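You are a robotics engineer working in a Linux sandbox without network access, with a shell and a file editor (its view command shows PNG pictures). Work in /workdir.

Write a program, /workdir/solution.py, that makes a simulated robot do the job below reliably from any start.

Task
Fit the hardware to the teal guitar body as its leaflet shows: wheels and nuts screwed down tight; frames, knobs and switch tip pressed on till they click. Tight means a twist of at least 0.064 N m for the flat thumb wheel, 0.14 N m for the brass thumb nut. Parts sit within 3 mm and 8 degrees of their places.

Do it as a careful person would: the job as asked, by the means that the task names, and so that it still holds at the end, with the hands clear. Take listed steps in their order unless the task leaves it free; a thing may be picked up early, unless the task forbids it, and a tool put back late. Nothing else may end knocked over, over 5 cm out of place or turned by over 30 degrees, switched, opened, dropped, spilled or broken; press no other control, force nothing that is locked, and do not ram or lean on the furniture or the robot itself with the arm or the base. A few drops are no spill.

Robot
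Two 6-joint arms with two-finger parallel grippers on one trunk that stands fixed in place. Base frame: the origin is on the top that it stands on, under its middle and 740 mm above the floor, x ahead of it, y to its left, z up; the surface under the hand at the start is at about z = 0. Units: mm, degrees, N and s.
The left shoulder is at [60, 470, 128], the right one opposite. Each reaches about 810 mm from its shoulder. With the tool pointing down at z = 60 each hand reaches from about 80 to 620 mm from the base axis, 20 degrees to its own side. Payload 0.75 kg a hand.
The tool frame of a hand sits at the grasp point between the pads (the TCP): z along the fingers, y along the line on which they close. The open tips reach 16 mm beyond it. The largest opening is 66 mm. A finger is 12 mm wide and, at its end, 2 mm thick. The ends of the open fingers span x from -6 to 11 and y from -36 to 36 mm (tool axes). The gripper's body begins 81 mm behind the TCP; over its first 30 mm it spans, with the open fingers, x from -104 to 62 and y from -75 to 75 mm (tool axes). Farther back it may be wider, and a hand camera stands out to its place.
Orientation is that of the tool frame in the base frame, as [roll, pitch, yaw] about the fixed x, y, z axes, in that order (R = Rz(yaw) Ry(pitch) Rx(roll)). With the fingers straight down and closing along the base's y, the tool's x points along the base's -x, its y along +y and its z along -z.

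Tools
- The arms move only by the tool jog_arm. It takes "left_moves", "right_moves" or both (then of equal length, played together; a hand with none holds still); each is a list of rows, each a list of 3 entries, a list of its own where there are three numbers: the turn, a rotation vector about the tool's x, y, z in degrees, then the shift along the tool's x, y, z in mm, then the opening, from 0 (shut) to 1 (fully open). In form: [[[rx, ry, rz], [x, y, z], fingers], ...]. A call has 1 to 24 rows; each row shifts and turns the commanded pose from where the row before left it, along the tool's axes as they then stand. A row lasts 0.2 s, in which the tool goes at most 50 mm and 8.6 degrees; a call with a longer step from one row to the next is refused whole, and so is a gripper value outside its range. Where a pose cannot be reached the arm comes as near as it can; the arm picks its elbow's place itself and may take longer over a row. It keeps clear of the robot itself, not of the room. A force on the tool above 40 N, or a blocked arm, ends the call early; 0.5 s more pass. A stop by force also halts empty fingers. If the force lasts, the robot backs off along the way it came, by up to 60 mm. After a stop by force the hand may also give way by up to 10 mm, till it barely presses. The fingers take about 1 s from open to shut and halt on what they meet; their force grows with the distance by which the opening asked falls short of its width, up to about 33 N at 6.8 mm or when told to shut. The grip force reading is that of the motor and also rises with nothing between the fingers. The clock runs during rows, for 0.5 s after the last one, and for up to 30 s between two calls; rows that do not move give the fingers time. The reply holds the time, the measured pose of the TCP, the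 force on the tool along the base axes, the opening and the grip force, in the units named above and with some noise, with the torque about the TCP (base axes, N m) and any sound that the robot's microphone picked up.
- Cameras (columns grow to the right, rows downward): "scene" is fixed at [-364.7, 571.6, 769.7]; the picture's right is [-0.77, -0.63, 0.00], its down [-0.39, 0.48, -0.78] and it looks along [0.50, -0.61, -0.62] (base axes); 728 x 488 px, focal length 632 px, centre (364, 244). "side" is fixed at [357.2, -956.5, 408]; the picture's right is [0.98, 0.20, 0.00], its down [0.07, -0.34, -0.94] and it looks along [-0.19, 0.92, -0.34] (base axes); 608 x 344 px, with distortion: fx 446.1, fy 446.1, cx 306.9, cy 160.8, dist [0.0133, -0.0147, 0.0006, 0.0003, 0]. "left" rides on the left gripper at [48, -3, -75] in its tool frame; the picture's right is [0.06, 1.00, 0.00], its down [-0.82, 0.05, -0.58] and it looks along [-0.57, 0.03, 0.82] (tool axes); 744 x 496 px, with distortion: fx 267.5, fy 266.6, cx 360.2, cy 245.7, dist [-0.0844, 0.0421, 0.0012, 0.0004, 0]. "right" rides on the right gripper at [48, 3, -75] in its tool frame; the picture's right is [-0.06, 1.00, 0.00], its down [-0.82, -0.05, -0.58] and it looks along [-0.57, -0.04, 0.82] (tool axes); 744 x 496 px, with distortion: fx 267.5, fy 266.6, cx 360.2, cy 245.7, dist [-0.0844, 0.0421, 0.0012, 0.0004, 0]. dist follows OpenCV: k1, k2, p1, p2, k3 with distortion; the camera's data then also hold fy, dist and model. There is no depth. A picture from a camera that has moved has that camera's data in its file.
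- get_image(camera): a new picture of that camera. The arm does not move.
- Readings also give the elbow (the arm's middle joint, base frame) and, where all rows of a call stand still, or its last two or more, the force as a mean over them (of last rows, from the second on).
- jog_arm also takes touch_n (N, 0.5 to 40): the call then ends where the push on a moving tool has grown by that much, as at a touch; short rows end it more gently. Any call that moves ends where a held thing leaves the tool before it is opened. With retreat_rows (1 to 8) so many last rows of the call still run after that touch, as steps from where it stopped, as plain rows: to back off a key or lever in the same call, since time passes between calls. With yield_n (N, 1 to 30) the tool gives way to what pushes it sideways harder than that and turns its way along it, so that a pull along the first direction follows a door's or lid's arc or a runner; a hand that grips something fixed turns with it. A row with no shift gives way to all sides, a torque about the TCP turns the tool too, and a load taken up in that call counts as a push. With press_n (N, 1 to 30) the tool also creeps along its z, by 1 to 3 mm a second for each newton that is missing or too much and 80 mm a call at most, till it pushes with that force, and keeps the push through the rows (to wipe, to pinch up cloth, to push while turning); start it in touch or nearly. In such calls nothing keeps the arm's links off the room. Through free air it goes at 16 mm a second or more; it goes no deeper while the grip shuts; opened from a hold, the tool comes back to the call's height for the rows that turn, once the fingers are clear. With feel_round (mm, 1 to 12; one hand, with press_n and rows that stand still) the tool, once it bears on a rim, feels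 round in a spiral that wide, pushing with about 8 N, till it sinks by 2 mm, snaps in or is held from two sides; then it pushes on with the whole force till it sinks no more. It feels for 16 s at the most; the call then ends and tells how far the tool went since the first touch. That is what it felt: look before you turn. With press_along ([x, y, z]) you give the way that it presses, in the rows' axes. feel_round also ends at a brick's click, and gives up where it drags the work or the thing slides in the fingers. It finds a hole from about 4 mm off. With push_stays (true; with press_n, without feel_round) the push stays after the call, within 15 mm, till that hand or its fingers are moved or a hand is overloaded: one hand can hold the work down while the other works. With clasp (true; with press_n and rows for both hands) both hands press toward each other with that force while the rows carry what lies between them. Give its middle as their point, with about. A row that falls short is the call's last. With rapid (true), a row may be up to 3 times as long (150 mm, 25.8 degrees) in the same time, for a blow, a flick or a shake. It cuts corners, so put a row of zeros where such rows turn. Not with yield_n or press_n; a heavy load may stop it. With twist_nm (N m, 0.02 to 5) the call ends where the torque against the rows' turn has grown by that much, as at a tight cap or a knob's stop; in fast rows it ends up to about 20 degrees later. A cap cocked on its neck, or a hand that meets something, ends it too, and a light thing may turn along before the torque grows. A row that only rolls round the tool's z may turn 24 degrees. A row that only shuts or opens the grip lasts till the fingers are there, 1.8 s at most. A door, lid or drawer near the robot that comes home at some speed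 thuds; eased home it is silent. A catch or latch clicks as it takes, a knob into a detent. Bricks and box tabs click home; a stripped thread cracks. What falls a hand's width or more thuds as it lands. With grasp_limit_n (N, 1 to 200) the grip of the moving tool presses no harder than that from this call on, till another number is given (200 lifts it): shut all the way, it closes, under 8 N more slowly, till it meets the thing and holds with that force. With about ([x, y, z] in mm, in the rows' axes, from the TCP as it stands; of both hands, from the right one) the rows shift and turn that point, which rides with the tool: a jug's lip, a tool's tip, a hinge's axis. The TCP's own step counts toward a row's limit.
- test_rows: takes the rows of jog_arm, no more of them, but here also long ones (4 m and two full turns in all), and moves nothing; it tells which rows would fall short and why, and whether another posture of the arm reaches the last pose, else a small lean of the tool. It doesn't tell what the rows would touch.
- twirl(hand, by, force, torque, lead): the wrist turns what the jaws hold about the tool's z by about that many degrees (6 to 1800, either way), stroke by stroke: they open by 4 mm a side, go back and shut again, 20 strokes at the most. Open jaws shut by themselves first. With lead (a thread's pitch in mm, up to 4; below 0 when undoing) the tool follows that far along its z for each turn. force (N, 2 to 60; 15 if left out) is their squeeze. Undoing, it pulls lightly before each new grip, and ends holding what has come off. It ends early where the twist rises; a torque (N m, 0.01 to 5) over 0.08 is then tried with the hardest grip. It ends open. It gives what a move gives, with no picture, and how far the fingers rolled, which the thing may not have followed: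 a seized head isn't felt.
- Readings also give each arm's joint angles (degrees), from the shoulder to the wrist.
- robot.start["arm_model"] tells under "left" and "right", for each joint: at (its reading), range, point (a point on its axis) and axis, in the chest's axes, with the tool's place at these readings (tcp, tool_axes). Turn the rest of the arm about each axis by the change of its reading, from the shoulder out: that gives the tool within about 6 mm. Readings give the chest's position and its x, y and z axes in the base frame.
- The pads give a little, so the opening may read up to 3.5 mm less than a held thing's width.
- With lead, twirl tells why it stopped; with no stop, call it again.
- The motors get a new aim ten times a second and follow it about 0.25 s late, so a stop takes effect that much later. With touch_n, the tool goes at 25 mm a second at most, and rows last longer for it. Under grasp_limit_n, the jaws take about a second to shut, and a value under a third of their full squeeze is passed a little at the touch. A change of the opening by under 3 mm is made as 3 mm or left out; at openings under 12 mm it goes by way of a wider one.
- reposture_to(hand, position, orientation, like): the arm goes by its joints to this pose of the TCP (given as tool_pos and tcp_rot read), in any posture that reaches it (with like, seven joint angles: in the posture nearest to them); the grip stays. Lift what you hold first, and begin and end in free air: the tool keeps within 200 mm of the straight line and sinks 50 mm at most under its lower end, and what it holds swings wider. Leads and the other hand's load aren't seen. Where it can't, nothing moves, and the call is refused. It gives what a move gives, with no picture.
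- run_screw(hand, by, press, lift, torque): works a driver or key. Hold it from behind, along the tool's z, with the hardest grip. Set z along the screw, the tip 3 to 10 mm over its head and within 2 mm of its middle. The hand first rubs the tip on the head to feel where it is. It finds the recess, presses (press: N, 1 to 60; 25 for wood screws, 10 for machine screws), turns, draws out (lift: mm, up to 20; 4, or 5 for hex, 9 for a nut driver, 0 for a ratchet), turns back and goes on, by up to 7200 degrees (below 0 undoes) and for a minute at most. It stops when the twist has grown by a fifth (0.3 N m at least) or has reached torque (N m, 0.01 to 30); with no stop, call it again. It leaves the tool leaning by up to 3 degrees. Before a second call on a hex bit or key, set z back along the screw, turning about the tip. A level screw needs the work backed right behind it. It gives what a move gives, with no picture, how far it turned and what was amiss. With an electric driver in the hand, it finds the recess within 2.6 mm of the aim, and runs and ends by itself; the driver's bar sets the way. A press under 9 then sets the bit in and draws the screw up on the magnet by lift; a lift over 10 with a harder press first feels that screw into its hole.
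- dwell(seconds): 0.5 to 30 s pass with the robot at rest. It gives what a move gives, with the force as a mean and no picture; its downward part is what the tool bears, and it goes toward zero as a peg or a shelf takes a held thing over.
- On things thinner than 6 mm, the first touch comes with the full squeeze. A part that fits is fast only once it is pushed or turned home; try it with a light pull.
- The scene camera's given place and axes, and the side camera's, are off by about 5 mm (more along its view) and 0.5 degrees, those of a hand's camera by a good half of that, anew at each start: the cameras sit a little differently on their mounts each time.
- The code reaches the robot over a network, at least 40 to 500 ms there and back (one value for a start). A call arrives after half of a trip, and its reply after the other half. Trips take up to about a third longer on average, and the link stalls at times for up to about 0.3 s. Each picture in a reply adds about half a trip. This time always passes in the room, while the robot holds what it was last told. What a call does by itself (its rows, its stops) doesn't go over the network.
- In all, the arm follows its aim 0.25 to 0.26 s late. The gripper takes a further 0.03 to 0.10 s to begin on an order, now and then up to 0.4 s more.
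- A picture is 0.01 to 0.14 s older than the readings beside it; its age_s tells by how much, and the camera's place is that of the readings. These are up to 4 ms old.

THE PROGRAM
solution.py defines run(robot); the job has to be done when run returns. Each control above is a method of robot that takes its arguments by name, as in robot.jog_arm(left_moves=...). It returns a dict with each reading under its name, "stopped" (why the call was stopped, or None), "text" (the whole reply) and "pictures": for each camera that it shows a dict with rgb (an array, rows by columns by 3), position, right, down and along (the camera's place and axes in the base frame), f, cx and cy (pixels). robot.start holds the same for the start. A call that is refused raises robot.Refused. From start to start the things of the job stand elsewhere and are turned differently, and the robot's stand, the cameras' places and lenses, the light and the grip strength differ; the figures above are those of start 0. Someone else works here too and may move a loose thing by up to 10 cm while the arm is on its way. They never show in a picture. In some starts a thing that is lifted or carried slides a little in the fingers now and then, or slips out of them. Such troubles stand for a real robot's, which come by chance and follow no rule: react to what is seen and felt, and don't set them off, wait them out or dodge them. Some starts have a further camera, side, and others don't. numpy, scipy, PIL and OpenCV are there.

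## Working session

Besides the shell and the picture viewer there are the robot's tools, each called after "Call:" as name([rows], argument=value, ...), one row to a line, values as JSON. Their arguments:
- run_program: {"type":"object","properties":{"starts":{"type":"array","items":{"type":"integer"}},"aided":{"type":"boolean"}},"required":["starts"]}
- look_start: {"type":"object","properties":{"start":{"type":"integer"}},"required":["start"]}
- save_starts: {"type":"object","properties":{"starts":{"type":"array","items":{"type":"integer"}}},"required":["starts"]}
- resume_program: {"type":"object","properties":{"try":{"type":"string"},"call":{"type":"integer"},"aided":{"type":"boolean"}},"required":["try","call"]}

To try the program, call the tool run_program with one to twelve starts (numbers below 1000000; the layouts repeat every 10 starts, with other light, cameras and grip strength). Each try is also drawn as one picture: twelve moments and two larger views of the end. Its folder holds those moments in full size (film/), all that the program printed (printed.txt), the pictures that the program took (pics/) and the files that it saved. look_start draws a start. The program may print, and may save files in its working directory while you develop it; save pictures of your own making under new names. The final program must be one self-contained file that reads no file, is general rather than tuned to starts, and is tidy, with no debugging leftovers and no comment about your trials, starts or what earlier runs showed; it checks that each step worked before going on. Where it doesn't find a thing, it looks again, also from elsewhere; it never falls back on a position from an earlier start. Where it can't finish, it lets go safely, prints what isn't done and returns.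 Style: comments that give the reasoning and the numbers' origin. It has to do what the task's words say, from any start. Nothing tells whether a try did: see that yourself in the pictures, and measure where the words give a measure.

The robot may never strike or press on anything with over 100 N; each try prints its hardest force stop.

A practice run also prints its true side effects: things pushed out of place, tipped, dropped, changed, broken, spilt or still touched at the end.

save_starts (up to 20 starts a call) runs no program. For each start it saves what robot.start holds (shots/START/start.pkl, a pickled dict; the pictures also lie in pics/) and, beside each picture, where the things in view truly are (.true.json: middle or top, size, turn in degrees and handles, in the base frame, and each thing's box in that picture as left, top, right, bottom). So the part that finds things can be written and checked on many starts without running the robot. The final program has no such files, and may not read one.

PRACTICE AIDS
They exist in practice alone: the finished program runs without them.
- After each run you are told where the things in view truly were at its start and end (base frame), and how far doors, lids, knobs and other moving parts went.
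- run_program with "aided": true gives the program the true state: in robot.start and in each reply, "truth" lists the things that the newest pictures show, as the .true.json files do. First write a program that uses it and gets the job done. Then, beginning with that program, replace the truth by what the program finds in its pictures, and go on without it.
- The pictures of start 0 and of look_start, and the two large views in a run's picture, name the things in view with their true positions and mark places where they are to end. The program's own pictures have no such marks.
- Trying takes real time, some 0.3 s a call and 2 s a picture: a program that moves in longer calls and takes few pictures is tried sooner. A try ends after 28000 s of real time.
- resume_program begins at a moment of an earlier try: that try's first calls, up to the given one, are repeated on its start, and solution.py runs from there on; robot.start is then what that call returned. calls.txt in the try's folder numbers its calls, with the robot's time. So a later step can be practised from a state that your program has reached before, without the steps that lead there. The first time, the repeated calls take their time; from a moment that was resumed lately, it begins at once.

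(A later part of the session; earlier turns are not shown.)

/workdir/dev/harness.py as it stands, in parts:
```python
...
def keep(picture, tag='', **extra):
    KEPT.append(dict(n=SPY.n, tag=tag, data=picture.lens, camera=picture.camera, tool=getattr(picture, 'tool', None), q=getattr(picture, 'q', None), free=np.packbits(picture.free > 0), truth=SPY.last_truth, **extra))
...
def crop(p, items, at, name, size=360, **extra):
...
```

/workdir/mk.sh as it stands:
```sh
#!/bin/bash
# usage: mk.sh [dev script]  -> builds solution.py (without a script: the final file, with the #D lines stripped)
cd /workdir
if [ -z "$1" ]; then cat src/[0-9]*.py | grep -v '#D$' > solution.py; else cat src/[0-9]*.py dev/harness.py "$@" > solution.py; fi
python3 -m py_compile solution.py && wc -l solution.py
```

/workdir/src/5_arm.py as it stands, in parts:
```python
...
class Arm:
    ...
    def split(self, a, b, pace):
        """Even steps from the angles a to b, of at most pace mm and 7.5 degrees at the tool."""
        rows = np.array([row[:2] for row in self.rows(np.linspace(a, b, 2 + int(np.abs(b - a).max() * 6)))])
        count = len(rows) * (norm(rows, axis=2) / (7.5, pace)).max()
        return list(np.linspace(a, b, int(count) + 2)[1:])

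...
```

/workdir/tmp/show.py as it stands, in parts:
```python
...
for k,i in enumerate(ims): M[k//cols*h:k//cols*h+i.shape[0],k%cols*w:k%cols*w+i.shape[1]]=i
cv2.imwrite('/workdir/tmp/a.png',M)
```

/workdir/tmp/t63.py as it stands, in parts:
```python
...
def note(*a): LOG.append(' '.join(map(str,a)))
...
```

```bash
cd /workdir; sed '/^class Bench/,$d' src/7_find.py | grep -v '#D$'
```

```text
# ---------------------------------------------------------------- finding the parts

class Mosaic:
    """The edges of many pictures, laid into a plan of the bench at any height.

    Only edges that truly lie at that height fall on the same spot in all the pictures.
    """

    CELL, BLUR = 1.5, 1.6
    SLANT = 1.2   # tangent of the steepest slant at which a picture is still used

    def __init__(self, pictures):
        self.pictures = pictures
        eyes = np.array([picture.camera[:3, 3] for picture in pictures])
        self.corner = (eyes[:, :2] - eyes[:, 2:]).min(0).clip((-100, -560), None)
        far = (eyes[:, :2] + eyes[:, 2:]).max(0).clip(None, (720, 560))
        self.size = tuple(((far - self.corner) / self.CELL).astype(int))
        cells = np.stack(np.meshgrid(*[np.arange(2, n, 4) for n in self.size], indexing="ij"), -1)
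        points = np.dstack([self.corner + cells * self.CELL, np.full(cells.shape[:2], 15)])
        views = sum(picture.shows(picture.pixels(points)) & self.steep(points - picture.camera[:3, 3])
                    for picture in pictures)
        self.views = cv2.resize(views.astype(np.float32), self.size[::-1]).clip(1, None)
        edges = []
        for picture, eye in zip(pictures, eyes):
            rays, strength = copy(picture).edge_rays()   # the copy takes its blurred images with it
            steep = self.steep(rays[:, 0])
            edges.append((np.tile(eye, (steep.sum(), 1, 1)), rays[steep, :, :2] / rays[steep, :, 2:],
                          strength[steep]))
        self.eyes, self.slants, self.strengths = map(np.concatenate, zip(*edges))

    def steep(self, rays):
        return norm(rays[..., :2], axis=-1) < -self.SLANT * rays[..., 2]

    def draw(self, points, steps, weights, size):
        """Two planes with the length of the edges in each cell, by their doubled direction angle."""
        cells = np.round(points / self.CELL).astype(int)
        inside = np.all((cells >= 0) & (cells < size), axis=1)
        values = (weights * (steps @ (1, 1j)) ** 2 / (norm(steps, axis=1) + 1e-9))[inside]
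        index = np.ravel_multi_index(cells[inside].T, size)
        return [np.bincount(index, part, np.prod(size)).reshape(size).astype(np.float32)
                for part in (values.real, values.imag)]

    def plan(self, height):
        ends = self.eyes[..., :2] + self.slants * (height - self.eyes[..., 2:]) - self.corner
        planes = self.draw(ends.mean(1), ends[:, 1] - ends[:, 0], self.strengths, self.size)
        planes = [cv2.GaussianBlur(plane / self.views, (0, 0), self.BLUR / self.CELL) for plane in planes]
        return [plane / (np.hypot(*planes) / 0.4).clip(1) for plane in planes]

    def matches(self, shape, rest, period, allowed, count):
        """The poses at which a shape, lying as in rest but shifted and turned, fits the edges best."""
        points, directions = shape.contour(apply(inv(rest), (0, 0, 1e4)), smallest=8)
        points, directions = apply(rest, points), directions @ rest[:3, :3].T
        height, depth = np.percentile(points[:, 2], 60), 3.5
        if lean(rest) > 0.1:   # on its side it has edges at all heights
            height, depth = min(height, points[:, 2].mean()), 9
        top = np.abs(points[:, 2] - height) < depth
        points, directions = points[top], directions[top]
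        across = points[:, :2] / np.abs(points[:, :2]).max(0)
        sides = np.eye(4)[np.c_[across, -across].argmax(1)]
        radius = norm(points[:, :2], axis=1).max()
        half, planes, found = int(radius / self.CELL) + 2, self.plan(height), []
        for yaw in np.arange(0, max(period, 1e-3), min(3.5 / radius, 0.26)):
            at, along = (apply(turn(2, yaw), a)[:, :2] for a in (points, directions))
            pattern = self.draw(at + half * self.CELL, along, 1 / len(at), (2 * half + 1,) * 2)
            score = sum(cv2.filter2D(plane, -1, kernel, borderType=cv2.BORDER_CONSTANT)
                        for plane, kernel in zip(planes, pattern))
            peaks = np.argwhere((score > 0.1) & (score >= 0.9 * cv2.dilate(score, np.ones((5, 5)))))
            peaks = peaks[allowed(self.corner + peaks * self.CELL)]
            # One long edge can outdo a small part, so the two weakest of its four sides count.
            wanted = (along @ (1, 1j)) ** 2
            uv = (peaks[:, None] + at / self.CELL)[..., ::-1]
            each = lookup(planes[0], uv) * wanted.real + lookup(planes[1], uv) * wanted.imag
            merit = np.sort(each @ sides / sides.sum(0).clip(1), axis=1)[:, :2].mean(1)
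            found += [(merit[i], self.corner + peaks[i] * self.CELL, yaw) for i in np.argsort(-merit)[:200]]
        chosen = []
        for merit, at, yaw in sorted(found, key=lambda f: -f[0]):
            # A part on its side looks much the same from either end, so both ends get a chance.
            if all(norm(at - other) > 9 or abs(wrap(yaw - turned)) > 0.45 * period > 1.5
                   for other, turned in chosen):
                chosen.append((at, yaw))
            if len(chosen) == count:
                break
        return [standing(*at, 0, yaw) @ rest for at, yaw in chosen]


def shown(picture, shape, T):
    """The share of a shape's edges that a picture can show."""
    points = shape.contour(apply(inv(T), picture.camera[:3, 3]))[0]
    seen = apply(inv(picture.camera) @ T, points)
    return np.mean((seen[:, 2] > 15) & picture.shows(picture.project(seen)))


def close_ups(pictures, shape, T):
    """A shape's surroundings in the nearest pictures that show it."""
    rims = apply(T, corner_points(shape))
    near = sorted(pictures, key=lambda picture: norm(picture.camera[:3, 3] - rims.mean(0)))[:8]
    return [picture.window(rims) for picture in near if shown(picture, shape, T) > 0.75][:4]


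def headings(pictures, kind, T):
    """The likeliest poses of a squat part on its side, of which a mosaic tells only where it lies."""
    centre, pictures = shift(*middle(kind, T)), close_ups(pictures, kind.shape, T)[:1]
    poses = [centre @ turn(2, yaw * DEG) @ inv(centre) @ T for yaw in range(0, 360, 12)]
    return search(pictures, kind.shape, poses, grid((6, 1), (6, 1), (0, 1)), keep=2) if pictures else []


def appraise(pictures, shape, T):
    """Fit a shape in each of its close-ups: its pose, mean support and the fits."""
    centre, fits = apply(T, corner_points(shape).mean(0)), []
    for picture in close_ups(pictures, shape, T):
        # Away from the guitar, where the arms were surveyed, a picture's pose is some mm off.
        start = search([picture], shape, [T], grid((5, 1), (5, 1), (0, 1)), keep=1)[0]
        fits.append((picture, fit([picture], shape, start, (2, 2, 0.7, 0.01, 0.01, 0.07), (),
                                  (3, 2, 1.5), pivot=shift(*centre))))
    if not fits:
        return T, 0.0, []
    weights = np.array([f.support for _, f in fits]) + 1e-3
    step = np.average([to_vector(inv(T) @ f.pose) for _, f in fits], 0, weights ** 4)
    return T @ from_vector(step), weights.mean(), fits


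def pole_support(fits):
    """How well a fitted pickup's poles show, in the picture that shows them best."""
    poles = [fit([picture], POLES, f.pose, (0.5, 0.5, 0.3, 0.003, 0.003, 0.01), (), (2, 1.5))
             for picture, f in fits]
    return max([found.support for found in poles if found.count > 40], default=0)


def faces(pictures, kind, T):
    """A fallen pickup's pose, rolled about its length to where its sides and its poles fit best."""
    centre = shift(z=kind.height / 2)
    rolled = [T @ centre @ turn(1, angle * DEG) @ inv(centre) for angle in range(0, 360, 90)]
    options = [appraise(pictures, PICKUP, shift(z=underside(kind, T) - underside(kind, P)) @ P)
               for P in rolled]
    return max(options, key=lambda option: option[1] + pole_support(option[2]) / 2)[0]


def tint(picture, shape, T):
    """A shape's colour against the wood round it, as logarithms: brightness, and blue over red."""
    rims = corner_points(shape)
    centre = rims.mean(0)
    inside = picture.pixels(apply(T, centre + 0.75 * (rims - centre)))
    around = picture.pixels(apply(T, centre) + along_circle(norm(rims - centre, axis=1).max() + 12, 0)[0])
    rgb, wood = (lookup(picture.fine, uv[picture.shows(uv) | ~picture.shows(uv).any()]) + 3
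                 for uv in (inside, around))
    rgb = np.log(rgb / np.median(wood, 0))
    return np.percentile(rgb.mean(1), 35), np.median(rgb[:, 2] - rgb[:, 0])


def colour_gap(kind, fits):
    """How unlike the kind a fitted thing looks."""
    if kind.shape is PICKUP:
        if lean(fits[0][1].pose) > 45 * DEG:
            return 0.3
        if pole_support(fits) < 0.55:   # 0.85 or more if it is the right way up
            return 1.0
        # Glare can make a black cover bright, but never over half as bright as its steel poles.
        poles = np.array([points.mean(0) for points, _ in PICKUP.marks])
        cover, steel = ([np.median(lookup(picture.fine, picture.pixels(apply(f.pose, points)))) + 3
                         for picture, f in fits] for points in (poles * (0, 1, 1), poles))
        return float((np.mean(np.divide(cover, steel)) > 0.7) != (kind is SILVER_PICKUP))
    tints = np.array([tint(picture, kind.shape, f.pose) for picture, f in fits])
    if kind is SWITCH_TIP:
        # Cream lies between the wood (0 to 0.06) and steel (over 0.4).  Upright, it shows its shady side.
        bright, blue = kind.colour if lean(fits[0][1].pose) > 45 * DEG else (0.1, 0.18)
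        return 3 * abs(np.median(tints[:, 1]) - blue) + (tints[:, 0].max() < bright - 0.25)
    # Glare bleaches brass, so the yellowest view counts.
    return (0.3 * abs(tints[:, 0].mean().clip(BLACK[0], SILVER[0]) - kind.colour[0])
            + abs(tints[:, 1].min().clip(-0.3, 0.4) - np.clip(kind.colour[1], -0.3, 0.4)))


def teal_share(kind, fits):
    """How much of a fitted thing is the guitar's lacquer, seen between things that stand on it."""
    rims = corner_points(kind.shape)
    inner = rims + 0.25 * (rims.mean(0) - rims)
    rgb = np.vstack([lookup(picture.fine, picture.pixels(apply(f.pose, inner))) for picture, f in fits])
    return np.mean(tealness(*rgb.T) > 0.8)


def rests(kind, odd, fallen):
    """The ways in which a part may lie: its pose, the turn after which it looks the same, its floor.

    The odd ones are turned over, half on a rack's edge and, if it has fallen from that high, on the guitar.
    """
    usual, period = np.eye(4), 0 if kind.spins == ROUND else 2 * np.pi / kind.spins
    if kind is SWITCH_TIP:
        usual, period = lying(kind), 2 * np.pi
    if not odd:
        return [(shift(z=z) @ usual, period, min(z, BOARD)) for z in {0, BOARD, BOARD + kind.perch}]
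    # A small part that does not roll may also come to lie on the frames and the pickguard, or on
    # the pickups and the tailpiece.
    tops = BODY_HEIGHT + np.array((0, 10, 16) if period == 0 else (0,))
    ways = [(shift(z=z) @ usual, period, z) for z in tops]
    others = []
    if kind.shape is PICKUP and fallen > 0:
        others = [(resting(kind, turn(1, np.pi)), np.pi), (lying(kind), np.pi)]
    if kind.spins == ROUND and kind.height > 5:
        others = [(np.eye(4), 0) if kind is SWITCH_TIP else (lying(kind), 2 * np.pi)]
        ways += [(resting(kind, turn(0, angle * DEG) @ usual), 2 * np.pi, BOARD)
                 for angle in ((-20, 20) if kind is SWITCH_TIP else (18, 32))]
    ways += [(shift(z=z) @ other, period, z) for other, period in others for z in (0, BOARD, BODY_HEIGHT)]
    return [way for way in ways if fallen > BODY_HEIGHT or way[2] < BODY_HEIGHT]


def spot(picture, kind, T, reach, floors):
    """Fit a part that lies within reach of the pose T, in a picture from close by.

    floors are the heights of what it may lie on; with more than one it may also be tilted.
    """
    centre, upright = shift(*middle(kind, T)), flat(T)
    if kind.spins < ROUND:
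        fans = [np.arange(-0.6 * reach, 0.6 * reach + 1, 2)]
    elif upright:
        fans = [[0]]
    else:
        fan = np.arange(-90, 90, 10) if reach > 5 else np.zeros(1)
        fans = [fan, fan + 180]
    lifts = np.subtract(floors, underside(kind, T)) if reach > 5 else [0]
    spin = 1e-4 if kind.spins == ROUND and upright else 0.1

    def refit(P, tilt):
        for _ in range(2):
            found = fit([picture], kind.shape, P, (4, 4, 1.2, tilt, tilt, spin),
                        pivot=shift(*middle(kind, P)))
            if upright and tilt < 0.1:
                break
            P = found.pose
        return found

    def merit(found):
        # A part on its side looks much the same from either end, and one picture hardly tells how
        # high it lies.  So it takes clear proof to turn it round, or to put it on another floor.
        turned = found.pose[:3, 2] @ T[:3, 2] < np.cos(35 * DEG)
        moved = len(floors) > 1 and abs(middle(kind, found.pose)[2] - centre[2, 3]) > 4.5
        return found.support - 0.1 * turned - 0.2 * moved

    starts = []
    for fan, z in product(fans, lifts):
        poses = [shift(z=z) @ centre @ turn(2, yaw * DEG) @ inv(centre) @ T for yaw in fan]
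        starts += search([picture], kind.shape, poses, grid((reach, 0.8), (reach, 0.8), (0, 1)), keep=5)
    best = max((refit(start, 0.01) for start in starts), key=merit)
    if len(floors) > 1 and best.support < 0.75:
        tilted = max((refit(start, 0.2) for start in starts), key=merit)
        return tilted if merit(tilted) > merit(best) + 0.15 else best
    return best


def squared(kind, grip):
    """A part's pose in the tool's axes once the jaws have squared it up and centred it."""
    centre, axes = middle(kind, grip), grip[:3, :3].T
    across = max([*axes, *-axes], key=lambda axis: axis[1])
    if kind.spins == ROUND:
        across = (0, 1, 0) - axes[2, 1] * axes[2]
    righting = Rotation.align_vectors([(0, 1, 0)], [across])[0].as_matrix()
    return pose(righting, centre * (1, 0, 1)) @ shift(*-centre) @ grip


def spot_in_hand(pictures, kind, grip):
    """Fit a held part, in the tool's axes.  It can only slide down, or turn about the closing line."""
    down = -pictures[-1].tool[2, :3]
    pads = shift(*PAD) @ turn(1, np.arctan2(down[0], down[2]))
    pictures = [copy(picture) for picture in pictures]
    for picture in pictures:
        picture.camera = picture.arm.mount
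    spread = np.array([0.7, 0.3, 1.6, 0.015, 0.03, 0.1 if kind is PICKGUARD else 0.015])
    spread /= np.sqrt(len(pictures))   # they all show it from one side, and so err alike
    best = fit(pictures, kind.shape, grip, spread, pivot=pads)
    if best.support < 0.9:
        poses = [pads @ turn(1, a * DEG) @ inv(pads) @ grip for a in range(-24, 25, 4)]
        far = max((fit(pictures, kind.shape, T, spread * (2, 1, 1, 1, 3, 1), pivot=pads)
                   for T in search(pictures, kind.shape, poses, grid((9, 0.7), (0, 1), (9, 0.7)))),
                  key=lambda f: f.support)
        if far.support > best.support + max(0.08, 0.4 * (1 - best.support)):
            best = far
    if kind.shape is PICKUP:
        # Glare shifts the rounded edges of a cover by up to 2 mm; the poles in its top are sharp.
        return best._replace(pose=fit(pictures, POLES, best.pose, spread, (), (3, 2, 1.5), pads).pose)
    return best


def spot_seated(picture, step, place, others):
    """Fit a part at its place: home, or caught higher up, level or tipped."""
    kind, heights = step.kind, np.arange(0, step.entry - step.seat + 2, 3)
    home = fit([picture], kind.shape, place, (1, 1, 2, 0.04, 0.04, 0.03), others)
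    if home.support > 0.9 * kind.clarity:
        return home
    angles = (-16, -8, 8, 16) if kind.height < kind.width else ()   # a tall part would have toppled
    tips = [np.eye(4)] + [turn(axis, angle * DEG) for axis in (0, 1) for angle in angles]
    poses = [shift(z=z) @ place @ tip for z in heights for tip in tips]
    caught = max((fit([picture], kind.shape, T, (2, 2, 2, 0.1, 0.1, 0.05), others)
                  for T in search([picture], kind.shape, poses, grid((4, 1), (4, 1), (0, 1)), keep=5)),
                 key=lambda f: f.support)
    return caught if caught.support > home.support + 0.15 else home


def spot_body(picture, body, fitted, others, reach=0):
    """Fit the body near a pose.  fitted are the parts on it, in its axes; others may hide some of it."""
    # From close by little of the outline shows, and that alone would let the fit slide along it.
    whole, starts = Assembly(BODY, fitted), [body]
    if reach:
        starts += search([picture], whole, [body @ turn(2, a * DEG) for a in range(-4, 5)],
                         grid((reach, 1), (reach, 1), (0, 1)), blur=1.5, keep=2)
    return max((fit([picture], whole, T, (3, 3, 2, 0.01, 0.01, 0.02), others, (5, 3, 2, 1.5))
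                for T in starts), key=lambda f: f.support)


def spot_body_roughly(picture, start, others=()):
    return fit([picture], BODY, start, [10] * 3 + [0.07] * 3, others, (16, 12, 8, 5, 3, 2, 1.5))


def disc(radius, at):
    return along_circle(radius, 0, at)[0][:, :2]


class Part:
    def __init__(self, kind, pose):
        self.kind, self.pose = kind, pose
```

```bash
cd /workdir; ./mk.sh; grep -c "note(\|crop(\|keep(\|truth" solution.py; grep -n "keep(" solution.py | head; md5sum solution.py; cp solution.py old/final_a.py
```

```text
2433 solution.py
0
a35079bdb5e60857cbc02b6e5b2097de  solution.py
```

Call:
run_program(starts=[160,161,162,163,164,165,166,167])

```text
start 160: the program ran to its end; ended at 1686 s after 1064 calls; force stops 0; side effects: none; picture: runs/035_start160/film.png
truly, at the start (base frame, mm): silver pickup middle [85.0, 195.0, 17.0], turned 68.0 degrees; black pickup middle [299.0, 231.0, 17.0], turned -29.0 degrees; silver bridge middle [535.0, -346.0, 7.0], turned 93.0 degrees; black tailpiece middle [77.0, -309.0, 6.0], turned -106.0 degrees; black switch ring middle [432.0, 236.0, 16.0], turned -91.0 degrees; white pickguard middle [432.0, 341.0, 16.0], turned -91.0 degrees; cream pickup frame middle [195.0, 278.0, 5.0], turned -61.0 degrees; cream pickup frame middle [315.0, 328.0, 5.0], turned -68.0 degrees; flat thumb wheel middle [363.0, -298.0, 15.0], turned -94.0 degrees; brass thumb nut middle [266.0, -422.0, 6.0], turned -98.0 degrees; flat thumb wheel middle [418.0, -302.0, 15.0], turned -94.0 degrees; brass thumb nut middle [332.0, -426.0, 12.0], turned 137.0 degrees; gold guitar knob middle [191.0, -454.0, 8.0], turned -104.0 degrees; gold guitar knob middle [245.0, -258.0, 8.0], turned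 -179.0 degrees; black guitar knob middle [138.0, -103.0, 8.0], turned 57.0 degrees; black guitar knob middle [520.0, -270.0, 8.0], turned 73.0 degrees
truly, at the end (base frame, mm): silver pickup middle [339.0, 27.0, 41.0], turned -90.0 degrees; black pickup middle [339.0, -58.0, 41.0], turned -89.0 degrees; silver bridge middle [339.0, -104.0, 59.0], turned 90.0 degrees; black tailpiece middle [339.0, -153.0, 51.0], turned -91.0 degrees; black switch ring middle [429.0, 97.0, 44.0], turned -46.0 degrees; white pickguard middle [264.0, 42.0, 51.0], turned -90.0 degrees; cream pickup frame middle [339.0, -59.0, 47.0], turned 92.0 degrees; cream pickup frame middle [339.0, 27.0, 47.0], turned -89.0 degrees; flat thumb wheel middle [376.0, -105.0, 49.0], turned -77.0 degrees; brass thumb nut middle [380.0, -153.0, 63.0], turned -85.0 degrees; flat thumb wheel middle [302.0, -104.0, 49.0], turned -64.0 degrees; brass thumb nut middle [298.0, -152.0, 63.0], turned 161.0 degrees; gold guitar knob middle [229.0, -94.0, 52.0], turned -45.0 degrees; gold guitar knob middle [249.0, -48.0, 52.0], turned -178.0 degrees; black guitar knob middle [255.0, -188.0, 52.0], turned 161.0 degrees; black guitar knob middle [232.0, -143.0, 52.0], turned 103.0 degrees

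start 161: the program ran to its end; ended at 1645 s after 1172 calls; force stops 0; side effects: none; picture: runs/035_start161/film.png
truly, at the start (base frame, mm): silver pickup middle [317.0, 229.0, 17.0], turned -28.0 degrees; black pickup middle [203.0, 268.0, 17.0], turned -9.0 degrees; silver bridge middle [135.0, -20.0, 7.0], turned 168.0 degrees; black tailpiece middle [255.0, -274.0, 6.0], turned -74.0 degrees; black switch ring middle [450.0, 240.0, 16.0], turned -90.0 degrees; white pickguard middle [448.0, 345.0, 16.0], turned -90.0 degrees; cream pickup frame middle [558.0, 315.0, 5.0], turned 170.0 degrees; cream pickup frame middle [293.0, 336.0, 5.0], turned -142.0 degrees; flat thumb wheel middle [355.0, -311.0, 15.0], turned -92.0 degrees; brass thumb nut middle [544.0, -246.0, 6.0], turned -36.0 degrees; flat thumb wheel middle [410.0, -313.0, 15.0], turned -92.0 degrees; brass thumb nut middle [72.0, -254.0, 6.0], turned 99.0 degrees; gold guitar knob middle [604.0, -350.0, 8.0], turned -155.0 degrees; gold guitar knob middle [47.0, -192.0, 8.0], turned -124.0 degrees; black guitar knob middle [133.0, -267.0, 8.0], turned -155.0 degrees; black guitar knob middle [521.0, -364.0, 8.0], turned -93.0 degrees
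truly, at the end (base frame, mm): silver pickup middle [339.0, 28.0, 41.0], turned 90.0 degrees; black pickup middle [339.0, -58.0, 41.0], turned -89.0 degrees; silver bridge middle [340.0, -105.0, 59.0], turned -90.0 degrees; black tailpiece middle [340.0, -152.0, 51.0], turned -91.0 degrees; black switch ring middle [430.0, 97.0, 44.0], turned -44.0 degrees; white pickguard middle [264.0, 42.0, 51.0], turned -90.0 degrees; cream pickup frame middle [340.0, -58.0, 47.0], turned -89.0 degrees; cream pickup frame middle [340.0, 28.0, 47.0], turned -90.0 degrees; flat thumb wheel middle [302.0, -104.0, 49.0], turned -68.0 degrees; brass thumb nut middle [380.0, -152.0, 63.0], turned 98.0 degrees; flat thumb wheel middle [376.0, -104.0, 49.0], turned -67.0 degrees; brass thumb nut middle [298.0, -152.0, 63.0], turned 107.0 degrees; gold guitar knob middle [250.0, -48.0, 52.0], turned 41.0 degrees; gold guitar knob middle [230.0, -94.0, 52.0], turned -33.0 degrees; black guitar knob middle [256.0, -188.0, 52.0], turned -140.0 degrees; black guitar knob middle [232.0, -143.0, 52.0], turned -33.0 degrees

start 162: the program ran to its end; ended at 1499 s after 1063 calls; force stops 0; side effects: none; picture: runs/035_start162/film.png
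truly, at the start (base frame, mm): silver pickup middle [120.0, 267.0, 17.0], turned -97.0 degrees; black pickup middle [390.0, 264.0, 17.0], turned 2.0 degrees; silver bridge middle [71.0, -316.0, 7.0], turned -71.0 degrees; black tailpiece middle [250.0, -329.0, 6.0], turned -86.0 degrees; black switch ring middle [496.0, 251.0, 16.0], turned -88.0 degrees; white pickguard middle [489.0, 356.0, 16.0], turned -88.0 degrees; cream pickup frame middle [109.0, -3.0, 5.0], turned -113.0 degrees; cream pickup frame middle [276.0, 237.0, 5.0], turned -67.0 degrees; flat thumb wheel middle [365.0, -305.0, 15.0], turned -90.0 degrees; brass thumb nut middle [328.0, -373.0, 6.0], turned 16.0 degrees; flat thumb wheel middle [420.0, -305.0, 15.0], turned -90.0 degrees; brass thumb nut middle [180.0, -263.0, 6.0], turned -74.0 degrees; gold guitar knob middle [521.0, -454.0, 8.0], turned 127.0 degrees; gold guitar knob middle [136.0, -186.0, 8.0], turned -154.0 degrees; black guitar knob middle [545.0, -348.0, 8.0], turned 35.0 degrees; black guitar knob middle [183.0, -383.0, 8.0], turned 148.0 degrees
truly, at the end (base frame, mm): silver pickup middle [340.0, 28.0, 41.0], turned -90.0 degrees; black pickup middle [339.0, -59.0, 41.0], turned -90.0 degrees; silver bridge middle [339.0, -104.0, 59.0], turned -89.0 degrees; black tailpiece middle [338.0, -153.0, 51.0], turned -90.0 degrees; black switch ring middle [430.0, 97.0, 44.0], turned -22.0 degrees; white pickguard middle [264.0, 43.0, 51.0], turned -91.0 degrees; cream pickup frame middle [339.0, -58.0, 47.0], turned -90.0 degrees; cream pickup frame middle [340.0, 28.0, 47.0], turned -91.0 degrees; flat thumb wheel middle [376.0, -104.0, 49.0], turned -67.0 degrees; brass thumb nut middle [380.0, -152.0, 63.0], turned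 50.0 degrees; flat thumb wheel middle [302.0, -104.0, 49.0], turned -54.0 degrees; brass thumb nut middle [298.0, -152.0, 63.0], turned -89.0 degrees; gold guitar knob middle [250.0, -48.0, 52.0], turned -174.0 degrees; gold guitar knob middle [229.0, -94.0, 52.0], turned -65.0 degrees; black guitar knob middle [232.0, -143.0, 52.0], turned 123.0 degrees; black guitar knob middle [256.0, -188.0, 52.0], turned -138.0 degrees

start 163: the program ran to its end; ended at 1445 s after 1096 calls; force stops 0; side effects: none; picture: runs/035_start163/film.png
truly, at the start (base frame, mm): silver pickup middle [136.0, 221.0, 17.0], turned -84.0 degrees; black pickup middle [259.0, 302.0, 17.0], turned -7.0 degrees; silver bridge middle [537.0, -322.0, 7.0], turned -69.0 degrees; black tailpiece middle [242.0, -353.0, 6.0], turned -96.0 degrees; black switch ring middle [435.0, 235.0, 16.0], turned -93.0 degrees; white pickguard middle [438.0, 340.0, 16.0], turned -93.0 degrees; cream pickup frame middle [345.0, 242.0, 5.0], turned -91.0 degrees; cream pickup frame middle [566.0, 279.0, 5.0], turned 84.0 degrees; flat thumb wheel middle [365.0, -305.0, 15.0], turned -90.0 degrees; brass thumb nut middle [283.0, -399.0, 6.0], turned 103.0 degrees; flat thumb wheel middle [420.0, -305.0, 15.0], turned -90.0 degrees; brass thumb nut middle [231.0, -453.0, 6.0], turned 74.0 degrees; gold guitar knob middle [133.0, -142.0, 8.0], turned 61.0 degrees; gold guitar knob middle [291.0, -302.0, 8.0], turned -88.0 degrees; black guitar knob middle [9.0, -281.0, 8.0], turned -73.0 degrees; black guitar knob middle [36.0, -175.0, 8.0], turned -143.0 degrees
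truly, at the end (base frame, mm): silver pickup middle [340.0, 28.0, 41.0], turned -90.0 degrees; black pickup middle [339.0, -59.0, 41.0], turned -89.0 degrees; silver bridge middle [338.0, -105.0, 59.0], turned -91.0 degrees; black tailpiece middle [339.0, -153.0, 51.0], turned -91.0 degrees; black switch ring middle [430.0, 96.0, 44.0], turned -49.0 degrees; white pickguard middle [265.0, 42.0, 51.0], turned -90.0 degrees; cream pickup frame middle [340.0, 27.0, 47.0], turned -91.0 degrees; cream pickup frame middle [339.0, -59.0, 47.0], turned 92.0 degrees; flat thumb wheel middle [376.0, -105.0, 49.0], turned -68.0 degrees; brass thumb nut middle [297.0, -153.0, 63.0], turned 128.0 degrees; flat thumb wheel middle [302.0, -105.0, 49.0], turned -55.0 degrees; brass thumb nut middle [379.0, -153.0, 63.0], turned 97.0 degrees; gold guitar knob middle [229.0, -94.0, 52.0], turned 179.0 degrees; gold guitar knob middle [249.0, -48.0, 52.0], turned -58.0 degrees; black guitar knob middle [255.0, -188.0, 52.0], turned -41.0 degrees; black guitar knob middle [232.0, -143.0, 52.0], turned -83.0 degrees

start 164: the program ran to its end; ended at 1721 s after 970 calls; force stops 0; side effects: none; picture: runs/035_start164/film.png
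truly, at the start (base frame, mm): silver pickup middle [112.0, 203.0, 17.0], turned 78.0 degrees; black pickup middle [263.0, 373.0, 17.0], turned -59.0 degrees; silver bridge middle [294.0, -290.0, 7.0], turned -63.0 degrees; black tailpiece middle [551.0, -361.0, 6.0], turned 5.0 degrees; black switch ring middle [479.0, 267.0, 16.0], turned -116.0 degrees; white pickguard middle [524.0, 362.0, 16.0], turned -116.0 degrees; cream pickup frame middle [354.0, 309.0, 5.0], turned 6.0 degrees; cream pickup frame middle [218.0, 280.0, 5.0], turned 65.0 degrees; flat thumb wheel middle [381.0, -333.0, 15.0], turned -91.0 degrees; brass thumb nut middle [206.0, -387.0, 6.0], turned 111.0 degrees; flat thumb wheel middle [436.0, -333.0, 15.0], turned -91.0 degrees; brass thumb nut middle [437.0, -433.0, 12.0], turned 139.0 degrees; gold guitar knob middle [118.0, -204.0, 8.0], turned 89.0 degrees; gold guitar knob middle [45.0, -307.0, 8.0], turned 28.0 degrees; black guitar knob middle [311.0, -416.0, 8.0], turned 12.0 degrees; black guitar knob middle [152.0, -317.0, 8.0], turned 23.0 degrees
truly, at the end (base frame, mm): silver pickup middle [339.0, 27.0, 41.0], turned -90.0 degrees; black pickup middle [339.0, -59.0, 41.0], turned 91.0 degrees; silver bridge middle [338.0, -106.0, 59.0], turned -90.0 degrees; black tailpiece middle [338.0, -153.0, 51.0], turned 89.0 degrees; black switch ring middle [430.0, 96.0, 44.0], turned 138.0 degrees; white pickguard middle [264.0, 42.0, 51.0], turned -91.0 degrees; cream pickup frame middle [339.0, -59.0, 47.0], turned -88.0 degrees; cream pickup frame middle [339.0, 27.0, 47.0], turned 90.0 degrees; flat thumb wheel middle [376.0, -105.0, 49.0], turned -65.0 degrees; brass thumb nut middle [379.0, -153.0, 63.0], turned 109.0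 degrees; flat thumb wheel middle [302.0, -105.0, 49.0], turned -51.0 degrees; brass thumb nut middle [297.0, -153.0, 63.0], turned 122.0 degrees; gold guitar knob middle [249.0, -49.0, 52.0], turned 164.0 degrees; gold guitar knob middle [229.0, -95.0, 52.0], turned 59.0 degrees; black guitar knob middle [232.0, -144.0, 52.0], turned 57.0 degrees; black guitar knob middle [255.0, -189.0, 52.0], turned 82.0 degrees

start 165: the program ran to its end; ended at 1657 s after 1286 calls; force stops 0; side effects: none; picture: runs/035_start165/film.png
truly, at the start (base frame, mm): silver pickup middle [330.0, 239.0, 17.0], turned -125.0 degrees; black pickup middle [316.0, 393.0, 17.0], turned -52.0 degrees; silver bridge middle [131.0, -138.0, 7.0], turned 157.0 degrees; black tailpiece middle [515.0, -398.0, 6.0], turned 144.0 degrees; black switch ring middle [438.0, 228.0, 16.0], turned -88.0 degrees; white pickguard middle [433.0, 333.0, 16.0], turned -88.0 degrees; cream pickup frame middle [585.0, 360.0, 5.0], turned -134.0 degrees; cream pickup frame middle [147.0, 273.0, 5.0], turned 6.0 degrees; flat thumb wheel middle [365.0, -305.0, 15.0], turned -90.0 degrees; brass thumb nut middle [333.0, -441.0, 10.0], turned 66.0 degrees; flat thumb wheel middle [420.0, -305.0, 15.0], turned -90.0 degrees; brass thumb nut middle [523.0, -179.0, 6.0], turned -91.0 degrees; gold guitar knob middle [221.0, -373.0, 8.0], turned 99.0 degrees; gold guitar knob middle [154.0, -292.0, 8.0], turned 107.0 degrees; black guitar knob middle [213.0, -268.0, 8.0], turned -172.0 degrees; black guitar knob middle [261.0, -317.0, 8.0], turned 140.0 degrees
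truly, at the end (base frame, mm): silver pickup middle [340.0, 28.0, 41.0], turned -90.0 degrees; black pickup middle [339.0, -58.0, 41.0], turned 91.0 degrees; silver bridge middle [339.0, -104.0, 59.0], turned 90.0 degrees; black tailpiece middle [340.0, -153.0, 51.0], turned 90.0 degrees; black switch ring middle [429.0, 98.0, 44.0], turned -43.0 degrees; white pickguard middle [264.0, 41.0, 51.0], turned -90.0 degrees; cream pickup frame middle [340.0, -58.0, 47.0], turned -89.0 degrees; cream pickup frame middle [340.0, 28.0, 47.0], turned 89.0 degrees; flat thumb wheel middle [377.0, -104.0, 49.0], turned -69.0 degrees; brass thumb nut middle [299.0, -152.0, 63.0], turned 96.0 degrees; flat thumb wheel middle [303.0, -104.0, 49.0], turned -51.0 degrees; brass thumb nut middle [381.0, -152.0, 63.0], turned -132.0 degrees; gold guitar knob middle [230.0, -94.0, 52.0], turned 144.0 degrees; gold guitar knob middle [250.0, -48.0, 52.0], turned 107.0 degrees; black guitar knob middle [233.0, -143.0, 52.0], turned -142.0 degrees; black guitar knob middle [257.0, -188.0, 52.0], turned -161.0 degrees

start 166: the program ran to its end; ended at 1562 s after 1092 calls; force stops 0; side effects: none; picture: runs/035_start166/film.png
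truly, at the start (base frame, mm): silver pickup middle [227.0, 370.0, 17.0], turned 91.0 degrees; black pickup middle [566.0, 330.0, 17.0], turned 13.0 degrees; silver bridge middle [89.0, -123.0, 7.0], turned 156.0 degrees; black tailpiece middle [322.0, -268.0, 6.0], turned -101.0 degrees; black switch ring middle [367.0, 238.0, 16.0], turned -116.0 degrees; white pickguard middle [411.0, 333.0, 16.0], turned -116.0 degrees; cream pickup frame middle [113.0, 111.0, 5.0], turned -130.0 degrees; cream pickup frame middle [69.0, 235.0, 5.0], turned -50.0 degrees; flat thumb wheel middle [362.0, -347.0, 15.0], turned -82.0 degrees; brass thumb nut middle [516.0, -291.0, 6.0], turned -20.0 degrees; flat thumb wheel middle [416.0, -339.0, 15.0], turned -82.0 degrees; brass thumb nut middle [557.0, -419.0, 6.0], turned -85.0 degrees; gold guitar knob middle [155.0, -223.0, 8.0], turned -96.0 degrees; gold guitar knob middle [285.0, -445.0, 8.0], turned -165.0 degrees; black guitar knob middle [27.0, -316.0, 8.0], turned 139.0 degrees; black guitar knob middle [267.0, -354.0, 8.0], turned -40.0 degrees
truly, at the end (base frame, mm): silver pickup middle [336.0, 22.0, 41.0], turned 90.0 degrees; black pickup middle [335.0, -64.0, 41.0], turned 89.0 degrees; silver bridge middle [334.0, -109.0, 59.0], turned 89.0 degrees; black tailpiece middle [332.0, -158.0, 51.0], turned -92.0 degrees; black switch ring middle [428.0, 90.0, 44.0], turned -42.0 degrees; white pickguard middle [261.0, 39.0, 51.0], turned -92.0 degrees; cream pickup frame middle [334.0, -64.0, 47.0], turned -91.0 degrees; cream pickup frame middle [336.0, 22.0, 47.0], turned 91.0 degrees; flat thumb wheel middle [370.0, -111.0, 49.0], turned -69.0 degrees; brass thumb nut middle [373.0, -159.0, 63.0], turned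 110.0 degrees; flat thumb wheel middle [296.0, -109.0, 49.0], turned -40.0 degrees; brass thumb nut middle [291.0, -157.0, 63.0], turned -8.0 degrees; gold guitar knob middle [244.0, -51.0, 52.0], turned -90.0 degrees; gold guitar knob middle [223.0, -97.0, 52.0], turned -90.0 degrees; black guitar knob middle [248.0, -191.0, 52.0], turned 165.0 degrees; black guitar knob middle [225.0, -146.0, 52.0], turned 2.0 degrees

start 167: the program ran to its end; ended at 1359 s after 1274 calls; force stops 0; side effects: none; picture: runs/035_start167/film.png
truly, at the start (base frame, mm): silver pickup middle [244.0, 285.0, 17.0], turned -107.0 degrees; black pickup middle [29.0, 142.0, 17.0], turned -146.0 degrees; silver bridge middle [254.0, -284.0, 7.0], turned -100.0 degrees; black tailpiece middle [256.0, -332.0, 6.0], turned -89.0 degrees; black switch ring middle [453.0, 262.0, 16.0], turned -96.0 degrees; white pickguard middle [463.0, 366.0, 16.0], turned -96.0 degrees; cream pickup frame middle [352.0, 229.0, 5.0], turned -86.0 degrees; cream pickup frame middle [336.0, 323.0, 5.0], turned -174.0 degrees; flat thumb wheel middle [377.0, -333.0, 15.0], turned -80.0 degrees; brass thumb nut middle [72.0, -223.0, 6.0], turned 127.0 degrees; flat thumb wheel middle [432.0, -324.0, 15.0], turned -80.0 degrees; brass thumb nut middle [423.0, -446.0, 12.0], turned -120.0 degrees; gold guitar knob middle [546.0, -351.0, 8.0], turned -14.0 degrees; gold guitar knob middle [268.0, -444.0, 8.0], turned -33.0 degrees; black guitar knob middle [151.0, -120.0, 8.0], turned 11.0 degrees; black guitar knob middle [189.0, -380.0, 8.0], turned -100.0 degrees
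truly, at the end (base frame, mm): silver pickup middle [340.0, 28.0, 41.0], turned -90.0 degrees; black pickup middle [340.0, -58.0, 41.0], turned 91.0 degrees; silver bridge middle [254.0, -284.0, 7.0], turned -100.0 degrees; black tailpiece middle [256.0, -332.0, 6.0], turned -89.0 degrees; black switch ring middle [453.0, 262.0, 16.0], turned -96.0 degrees; white pickguard middle [463.0, 366.0, 16.0], turned -96.0 degrees; cream pickup frame middle [363.0, 122.0, 41.0], turned -89.0 degrees; cream pickup frame middle [340.0, 28.0, 47.0], turned -90.0 degrees; flat thumb wheel middle [377.0, -333.0, 15.0], turned -80.0 degrees; brass thumb nut middle [72.0, -223.0, 6.0], turned 127.0 degrees; flat thumb wheel middle [432.0, -324.0, 15.0], turned -80.0 degrees; brass thumb nut middle [423.0, -446.0, 12.0], turned -120.0 degrees; gold guitar knob middle [546.0, -351.0, 8.0], turned -14.0 degrees; gold guitar knob middle [268.0, -444.0, 8.0], turned -33.0 degrees; black guitar knob middle [151.0, -120.0, 8.0], turned 11.0 degrees; black guitar knob middle [189.0, -380.0, 8.0], turned -100.0 degrees
Stopped at the pickup frame: it is nowhere to be seen.
Not fitted: pickup frame, thumb wheel, thumb wheel, tailpiece, bridge, thumb nut, thumb nut, switch ring, pickguard, switch tip, black knob, black knob, gold knob, gold knob
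```

View /workdir/runs/035_start167/film.png

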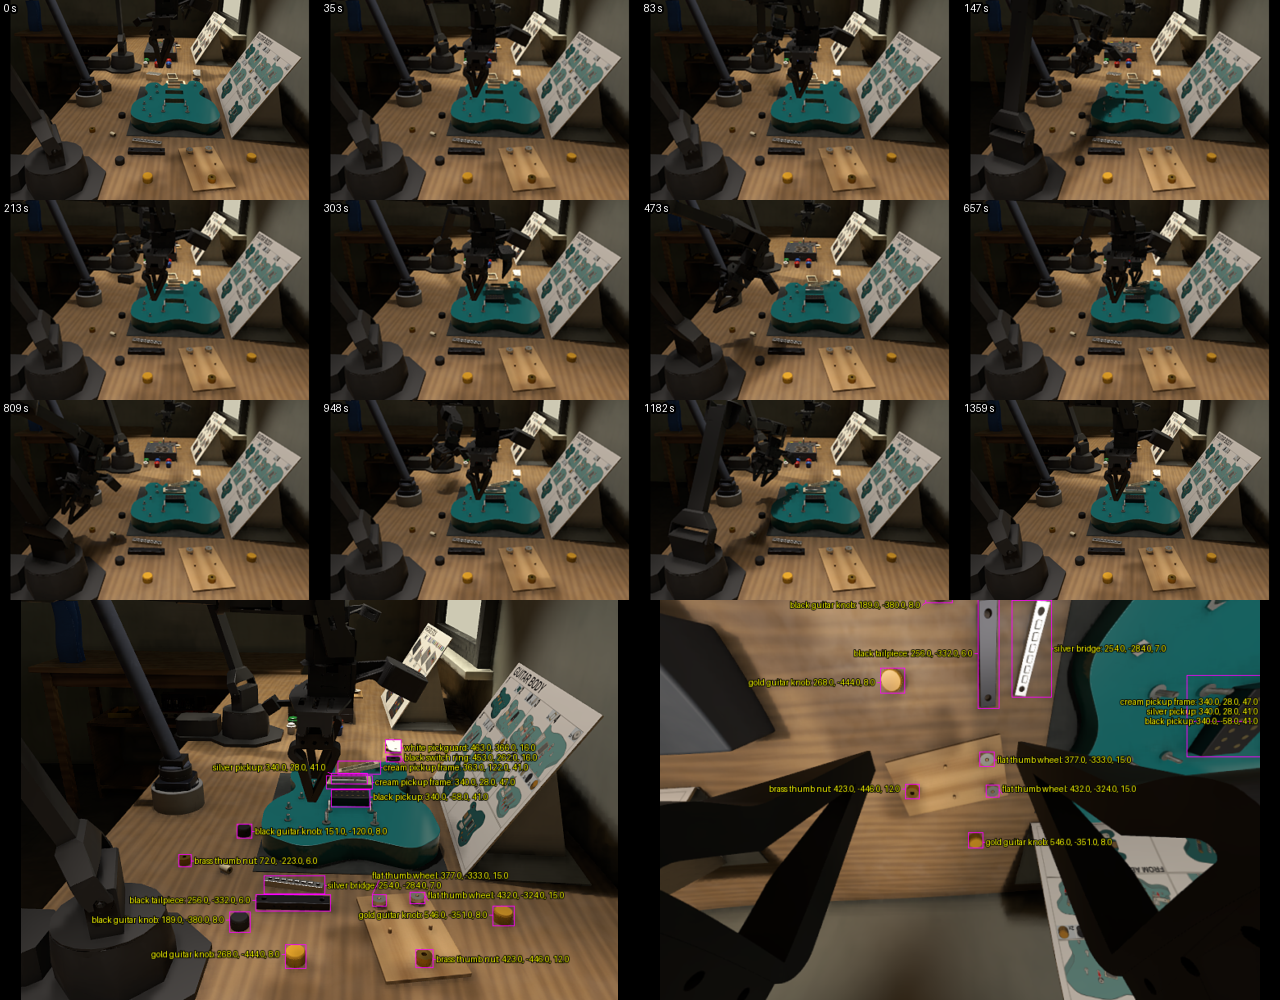

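```bash
cd /workdir; ls runs/035_start167 runs/035_start167/film; ls runs/035_start167/pics | wc -l; head -5 runs/035_start167/calls.txt | cut -c1-250; grep -n "left the tool\|stopped\|thud" runs/035_start16*/calls.txt | cut -c1-250 | head -20
```

```text
runs/035_start167:
calls.txt
film
film.png
pics
printed.txt
solution.py

runs/035_start167/film:
00_0s.png
01_35s.png
02_83s.png
03_147s.png
04_213s.png
05_303s.png
06_473s.png
07_657s.png
08_809s.png
09_948s.png
10_1182s.png
11_1359s.png
778
1 1.1 s dwell
2 1.2 s get_image
3 2.4 s dwell
4 2.5 s get_image
5 2.6 s get_image
```

```bash
cd /workdir; ls runs/035_start167/pics | grep png | tr '\n' ' ' | cut -c1-2600; echo; awk '$2>295 && $2<345' runs/035_start167/calls.txt | tr '\n' ';'
```

```text
000_left.png 000_right.png 000_scene.png 000_side.png 002_right.png 004_left.png 005_right.png 007_right.png 008_left.png 011_left.png 012_scene.png 018_right.png 021_right.png 025_right.png 028_right.png 032_right.png 035_right.png 041_left.png 045_left.png 049_left.png 052_left.png 056_left.png 059_left.png 063_left.png 066_left.png 070_left.png 073_left.png 076_left.png 080_left.png 083_left.png 086_left.png 090_left.png 093_left.png 096_left.png 1001_right.png 1004_right.png 1007_right.png 100_left.png 1010_right.png 1013_right.png 1016_right.png 1019_right.png 1022_right.png 1025_right.png 1028_right.png 1033_left.png 1037_left.png 103_left.png 1040_left.png 1043_left.png 1046_left.png 1049_left.png 1052_left.png 1055_left.png 1058_left.png 1061_left.png 1064_left.png 1067_left.png 1070_left.png 1073_left.png 1076_left.png 1079_left.png 1082_left.png 1085_left.png 1088_left.png 1091_left.png 1094_left.png 1098_left.png 109_right.png 1101_left.png 1104_left.png 1107_left.png 1110_left.png 1115_right.png 1118_right.png 1121_right.png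 1124_right.png 1127_right.png 1130_right.png 1133_right.png 1136_right.png 1139_right.png 113_right.png 1142_right.png 1145_right.png 1148_right.png 1151_right.png 1157_right.png 1160_right.png 1163_right.png 1166_right.png 1169_right.png 116_right.png 1172_right.png 1175_right.png 1178_right.png 1181_right.png 1184_right.png 1187_right.png 1190_right.png 1193_right.png 1196_right.png 1199_right.png 119_right.png 1202_right.png 1205_right.png 1208_right.png 1213_left.png 1216_left.png 1219_left.png 1222_left.png 1225_left.png 1229_left.png 1232_left.png 1235_left.png 1238_left.png 123_right.png 1241_left.png 1244_left.png 1247_left.png 1250_left.png 1253_left.png 1256_left.png 1259_left.png 1262_left.png 1265_left.png 1268_left.png 126_right.png 1271_left.png 1274_left.png 1277_left.png 1280_left.png 1283_left.png 1286_left.png 1289_left.png 1295_right.png 1298_right.png 129_right.png 1301_right.png 1304_right.png 1307_right.png 1310_right.png 1313_right.png 1316_right.png 1319_right.png 1322_right.png 1325_right.png 1328_right.png 1331_right.png 133_right.png 136_right.png 139_right.png 143_right.png 146_right.png 149_right.png 154_left.png 157_left.png 167_left.png 169_left.png 171_left.png 183_left.png 189_left.png 192_left.png 207_left.png 210_left.png 213_left.png 216_left.png 219_left.png 223_left.png 226_left.png 236_left.png 238_left.png 240_left.png 257_left.png 263_left.png 266_left.png 279_left.png 282_left.png 286_left.png 289_left.png 293_left.png 297_left.png 300_left.png 303_left.png 306_left.png 309_left.p

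251 297.6 s jog_arm;252 297.7 s get_image;253 298.4 s test_rows;254 303.4 s jog_arm;255 303.5 s get_image;256 304.1 s test_rows;257 307.3 s jog_arm;258 307.4 s get_image;259 308.2 s test_rows;260 313.9 s jog_arm;261 315.3 s jog_arm;262 315.4 s get_image;263 315.7 s test_rows;264 321.4 s jog_arm;265 321.5 s get_image;266 321.6 s test_rows;267 323.9 s jog_arm;268 324.0 s get_image;269 324.1 s test_rows;270 326.2 s jog_arm;271 326.3 s get_image;272 326.4 s test_rows;273 329.5 s jog_arm;274 329.6 s get_image;275 329.8 s test_rows;276 332.0 s jog_arm;277 332.1 s get_image;278 338.5 s test_rows;279 338.6 s test_rows;280 342.4 s jog_arm;281 342.5 s get_image;282 342.9 s test_rows;283 344.1 s jog_arm;284 344.1 s get_image;285 344.5 s test_rows;
```

```bash
cd /workdir; cat > tmp/seq.py <<'E'
import sys,glob,cv2,numpy as np,os,json
run,a,b=sys.argv[1],int(sys.argv[2]),int(sys.argv[3]); cols=int(sys.argv[4]) if len(sys.argv)>4 else 4; sc=float(sys.argv[5]) if len(sys.argv)>5 else 0.6
fs=sorted([f for f in glob.glob(f'/workdir/runs/{run}*/pics/*.png') if a<=int(os.path.basename(f).split('_')[0])<=b],key=lambda f:int(os.path.basename(f).split('_')[0]))
ims=[]
for f in fs:
    im=cv2.imread(f); im=(255*(im/255.)**.7).astype(np.uint8); im=cv2.resize(im,(int(744*sc),int(496*sc)),interpolation=cv2.INTER_AREA)
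    cv2.putText(im,os.path.basename(f)[:-4],(4,16),0,.55,(0,255,255),1); ims.append(im)
h,w=ims[0].shape[:2]; M=np.zeros(((len(ims)+cols-1)//cols*h,cols*w,3),np.uint8)
for k,i in enumerate(ims): M[k//cols*h:k//cols*h+h,k%cols*w:k%cols*w+w]=i
cv2.imwrite('/workdir/tmp/a.png',M); print(len(ims))
E
python3 tmp/seq.py 035_start167 255 345 5 0.5
```

```text
20
```

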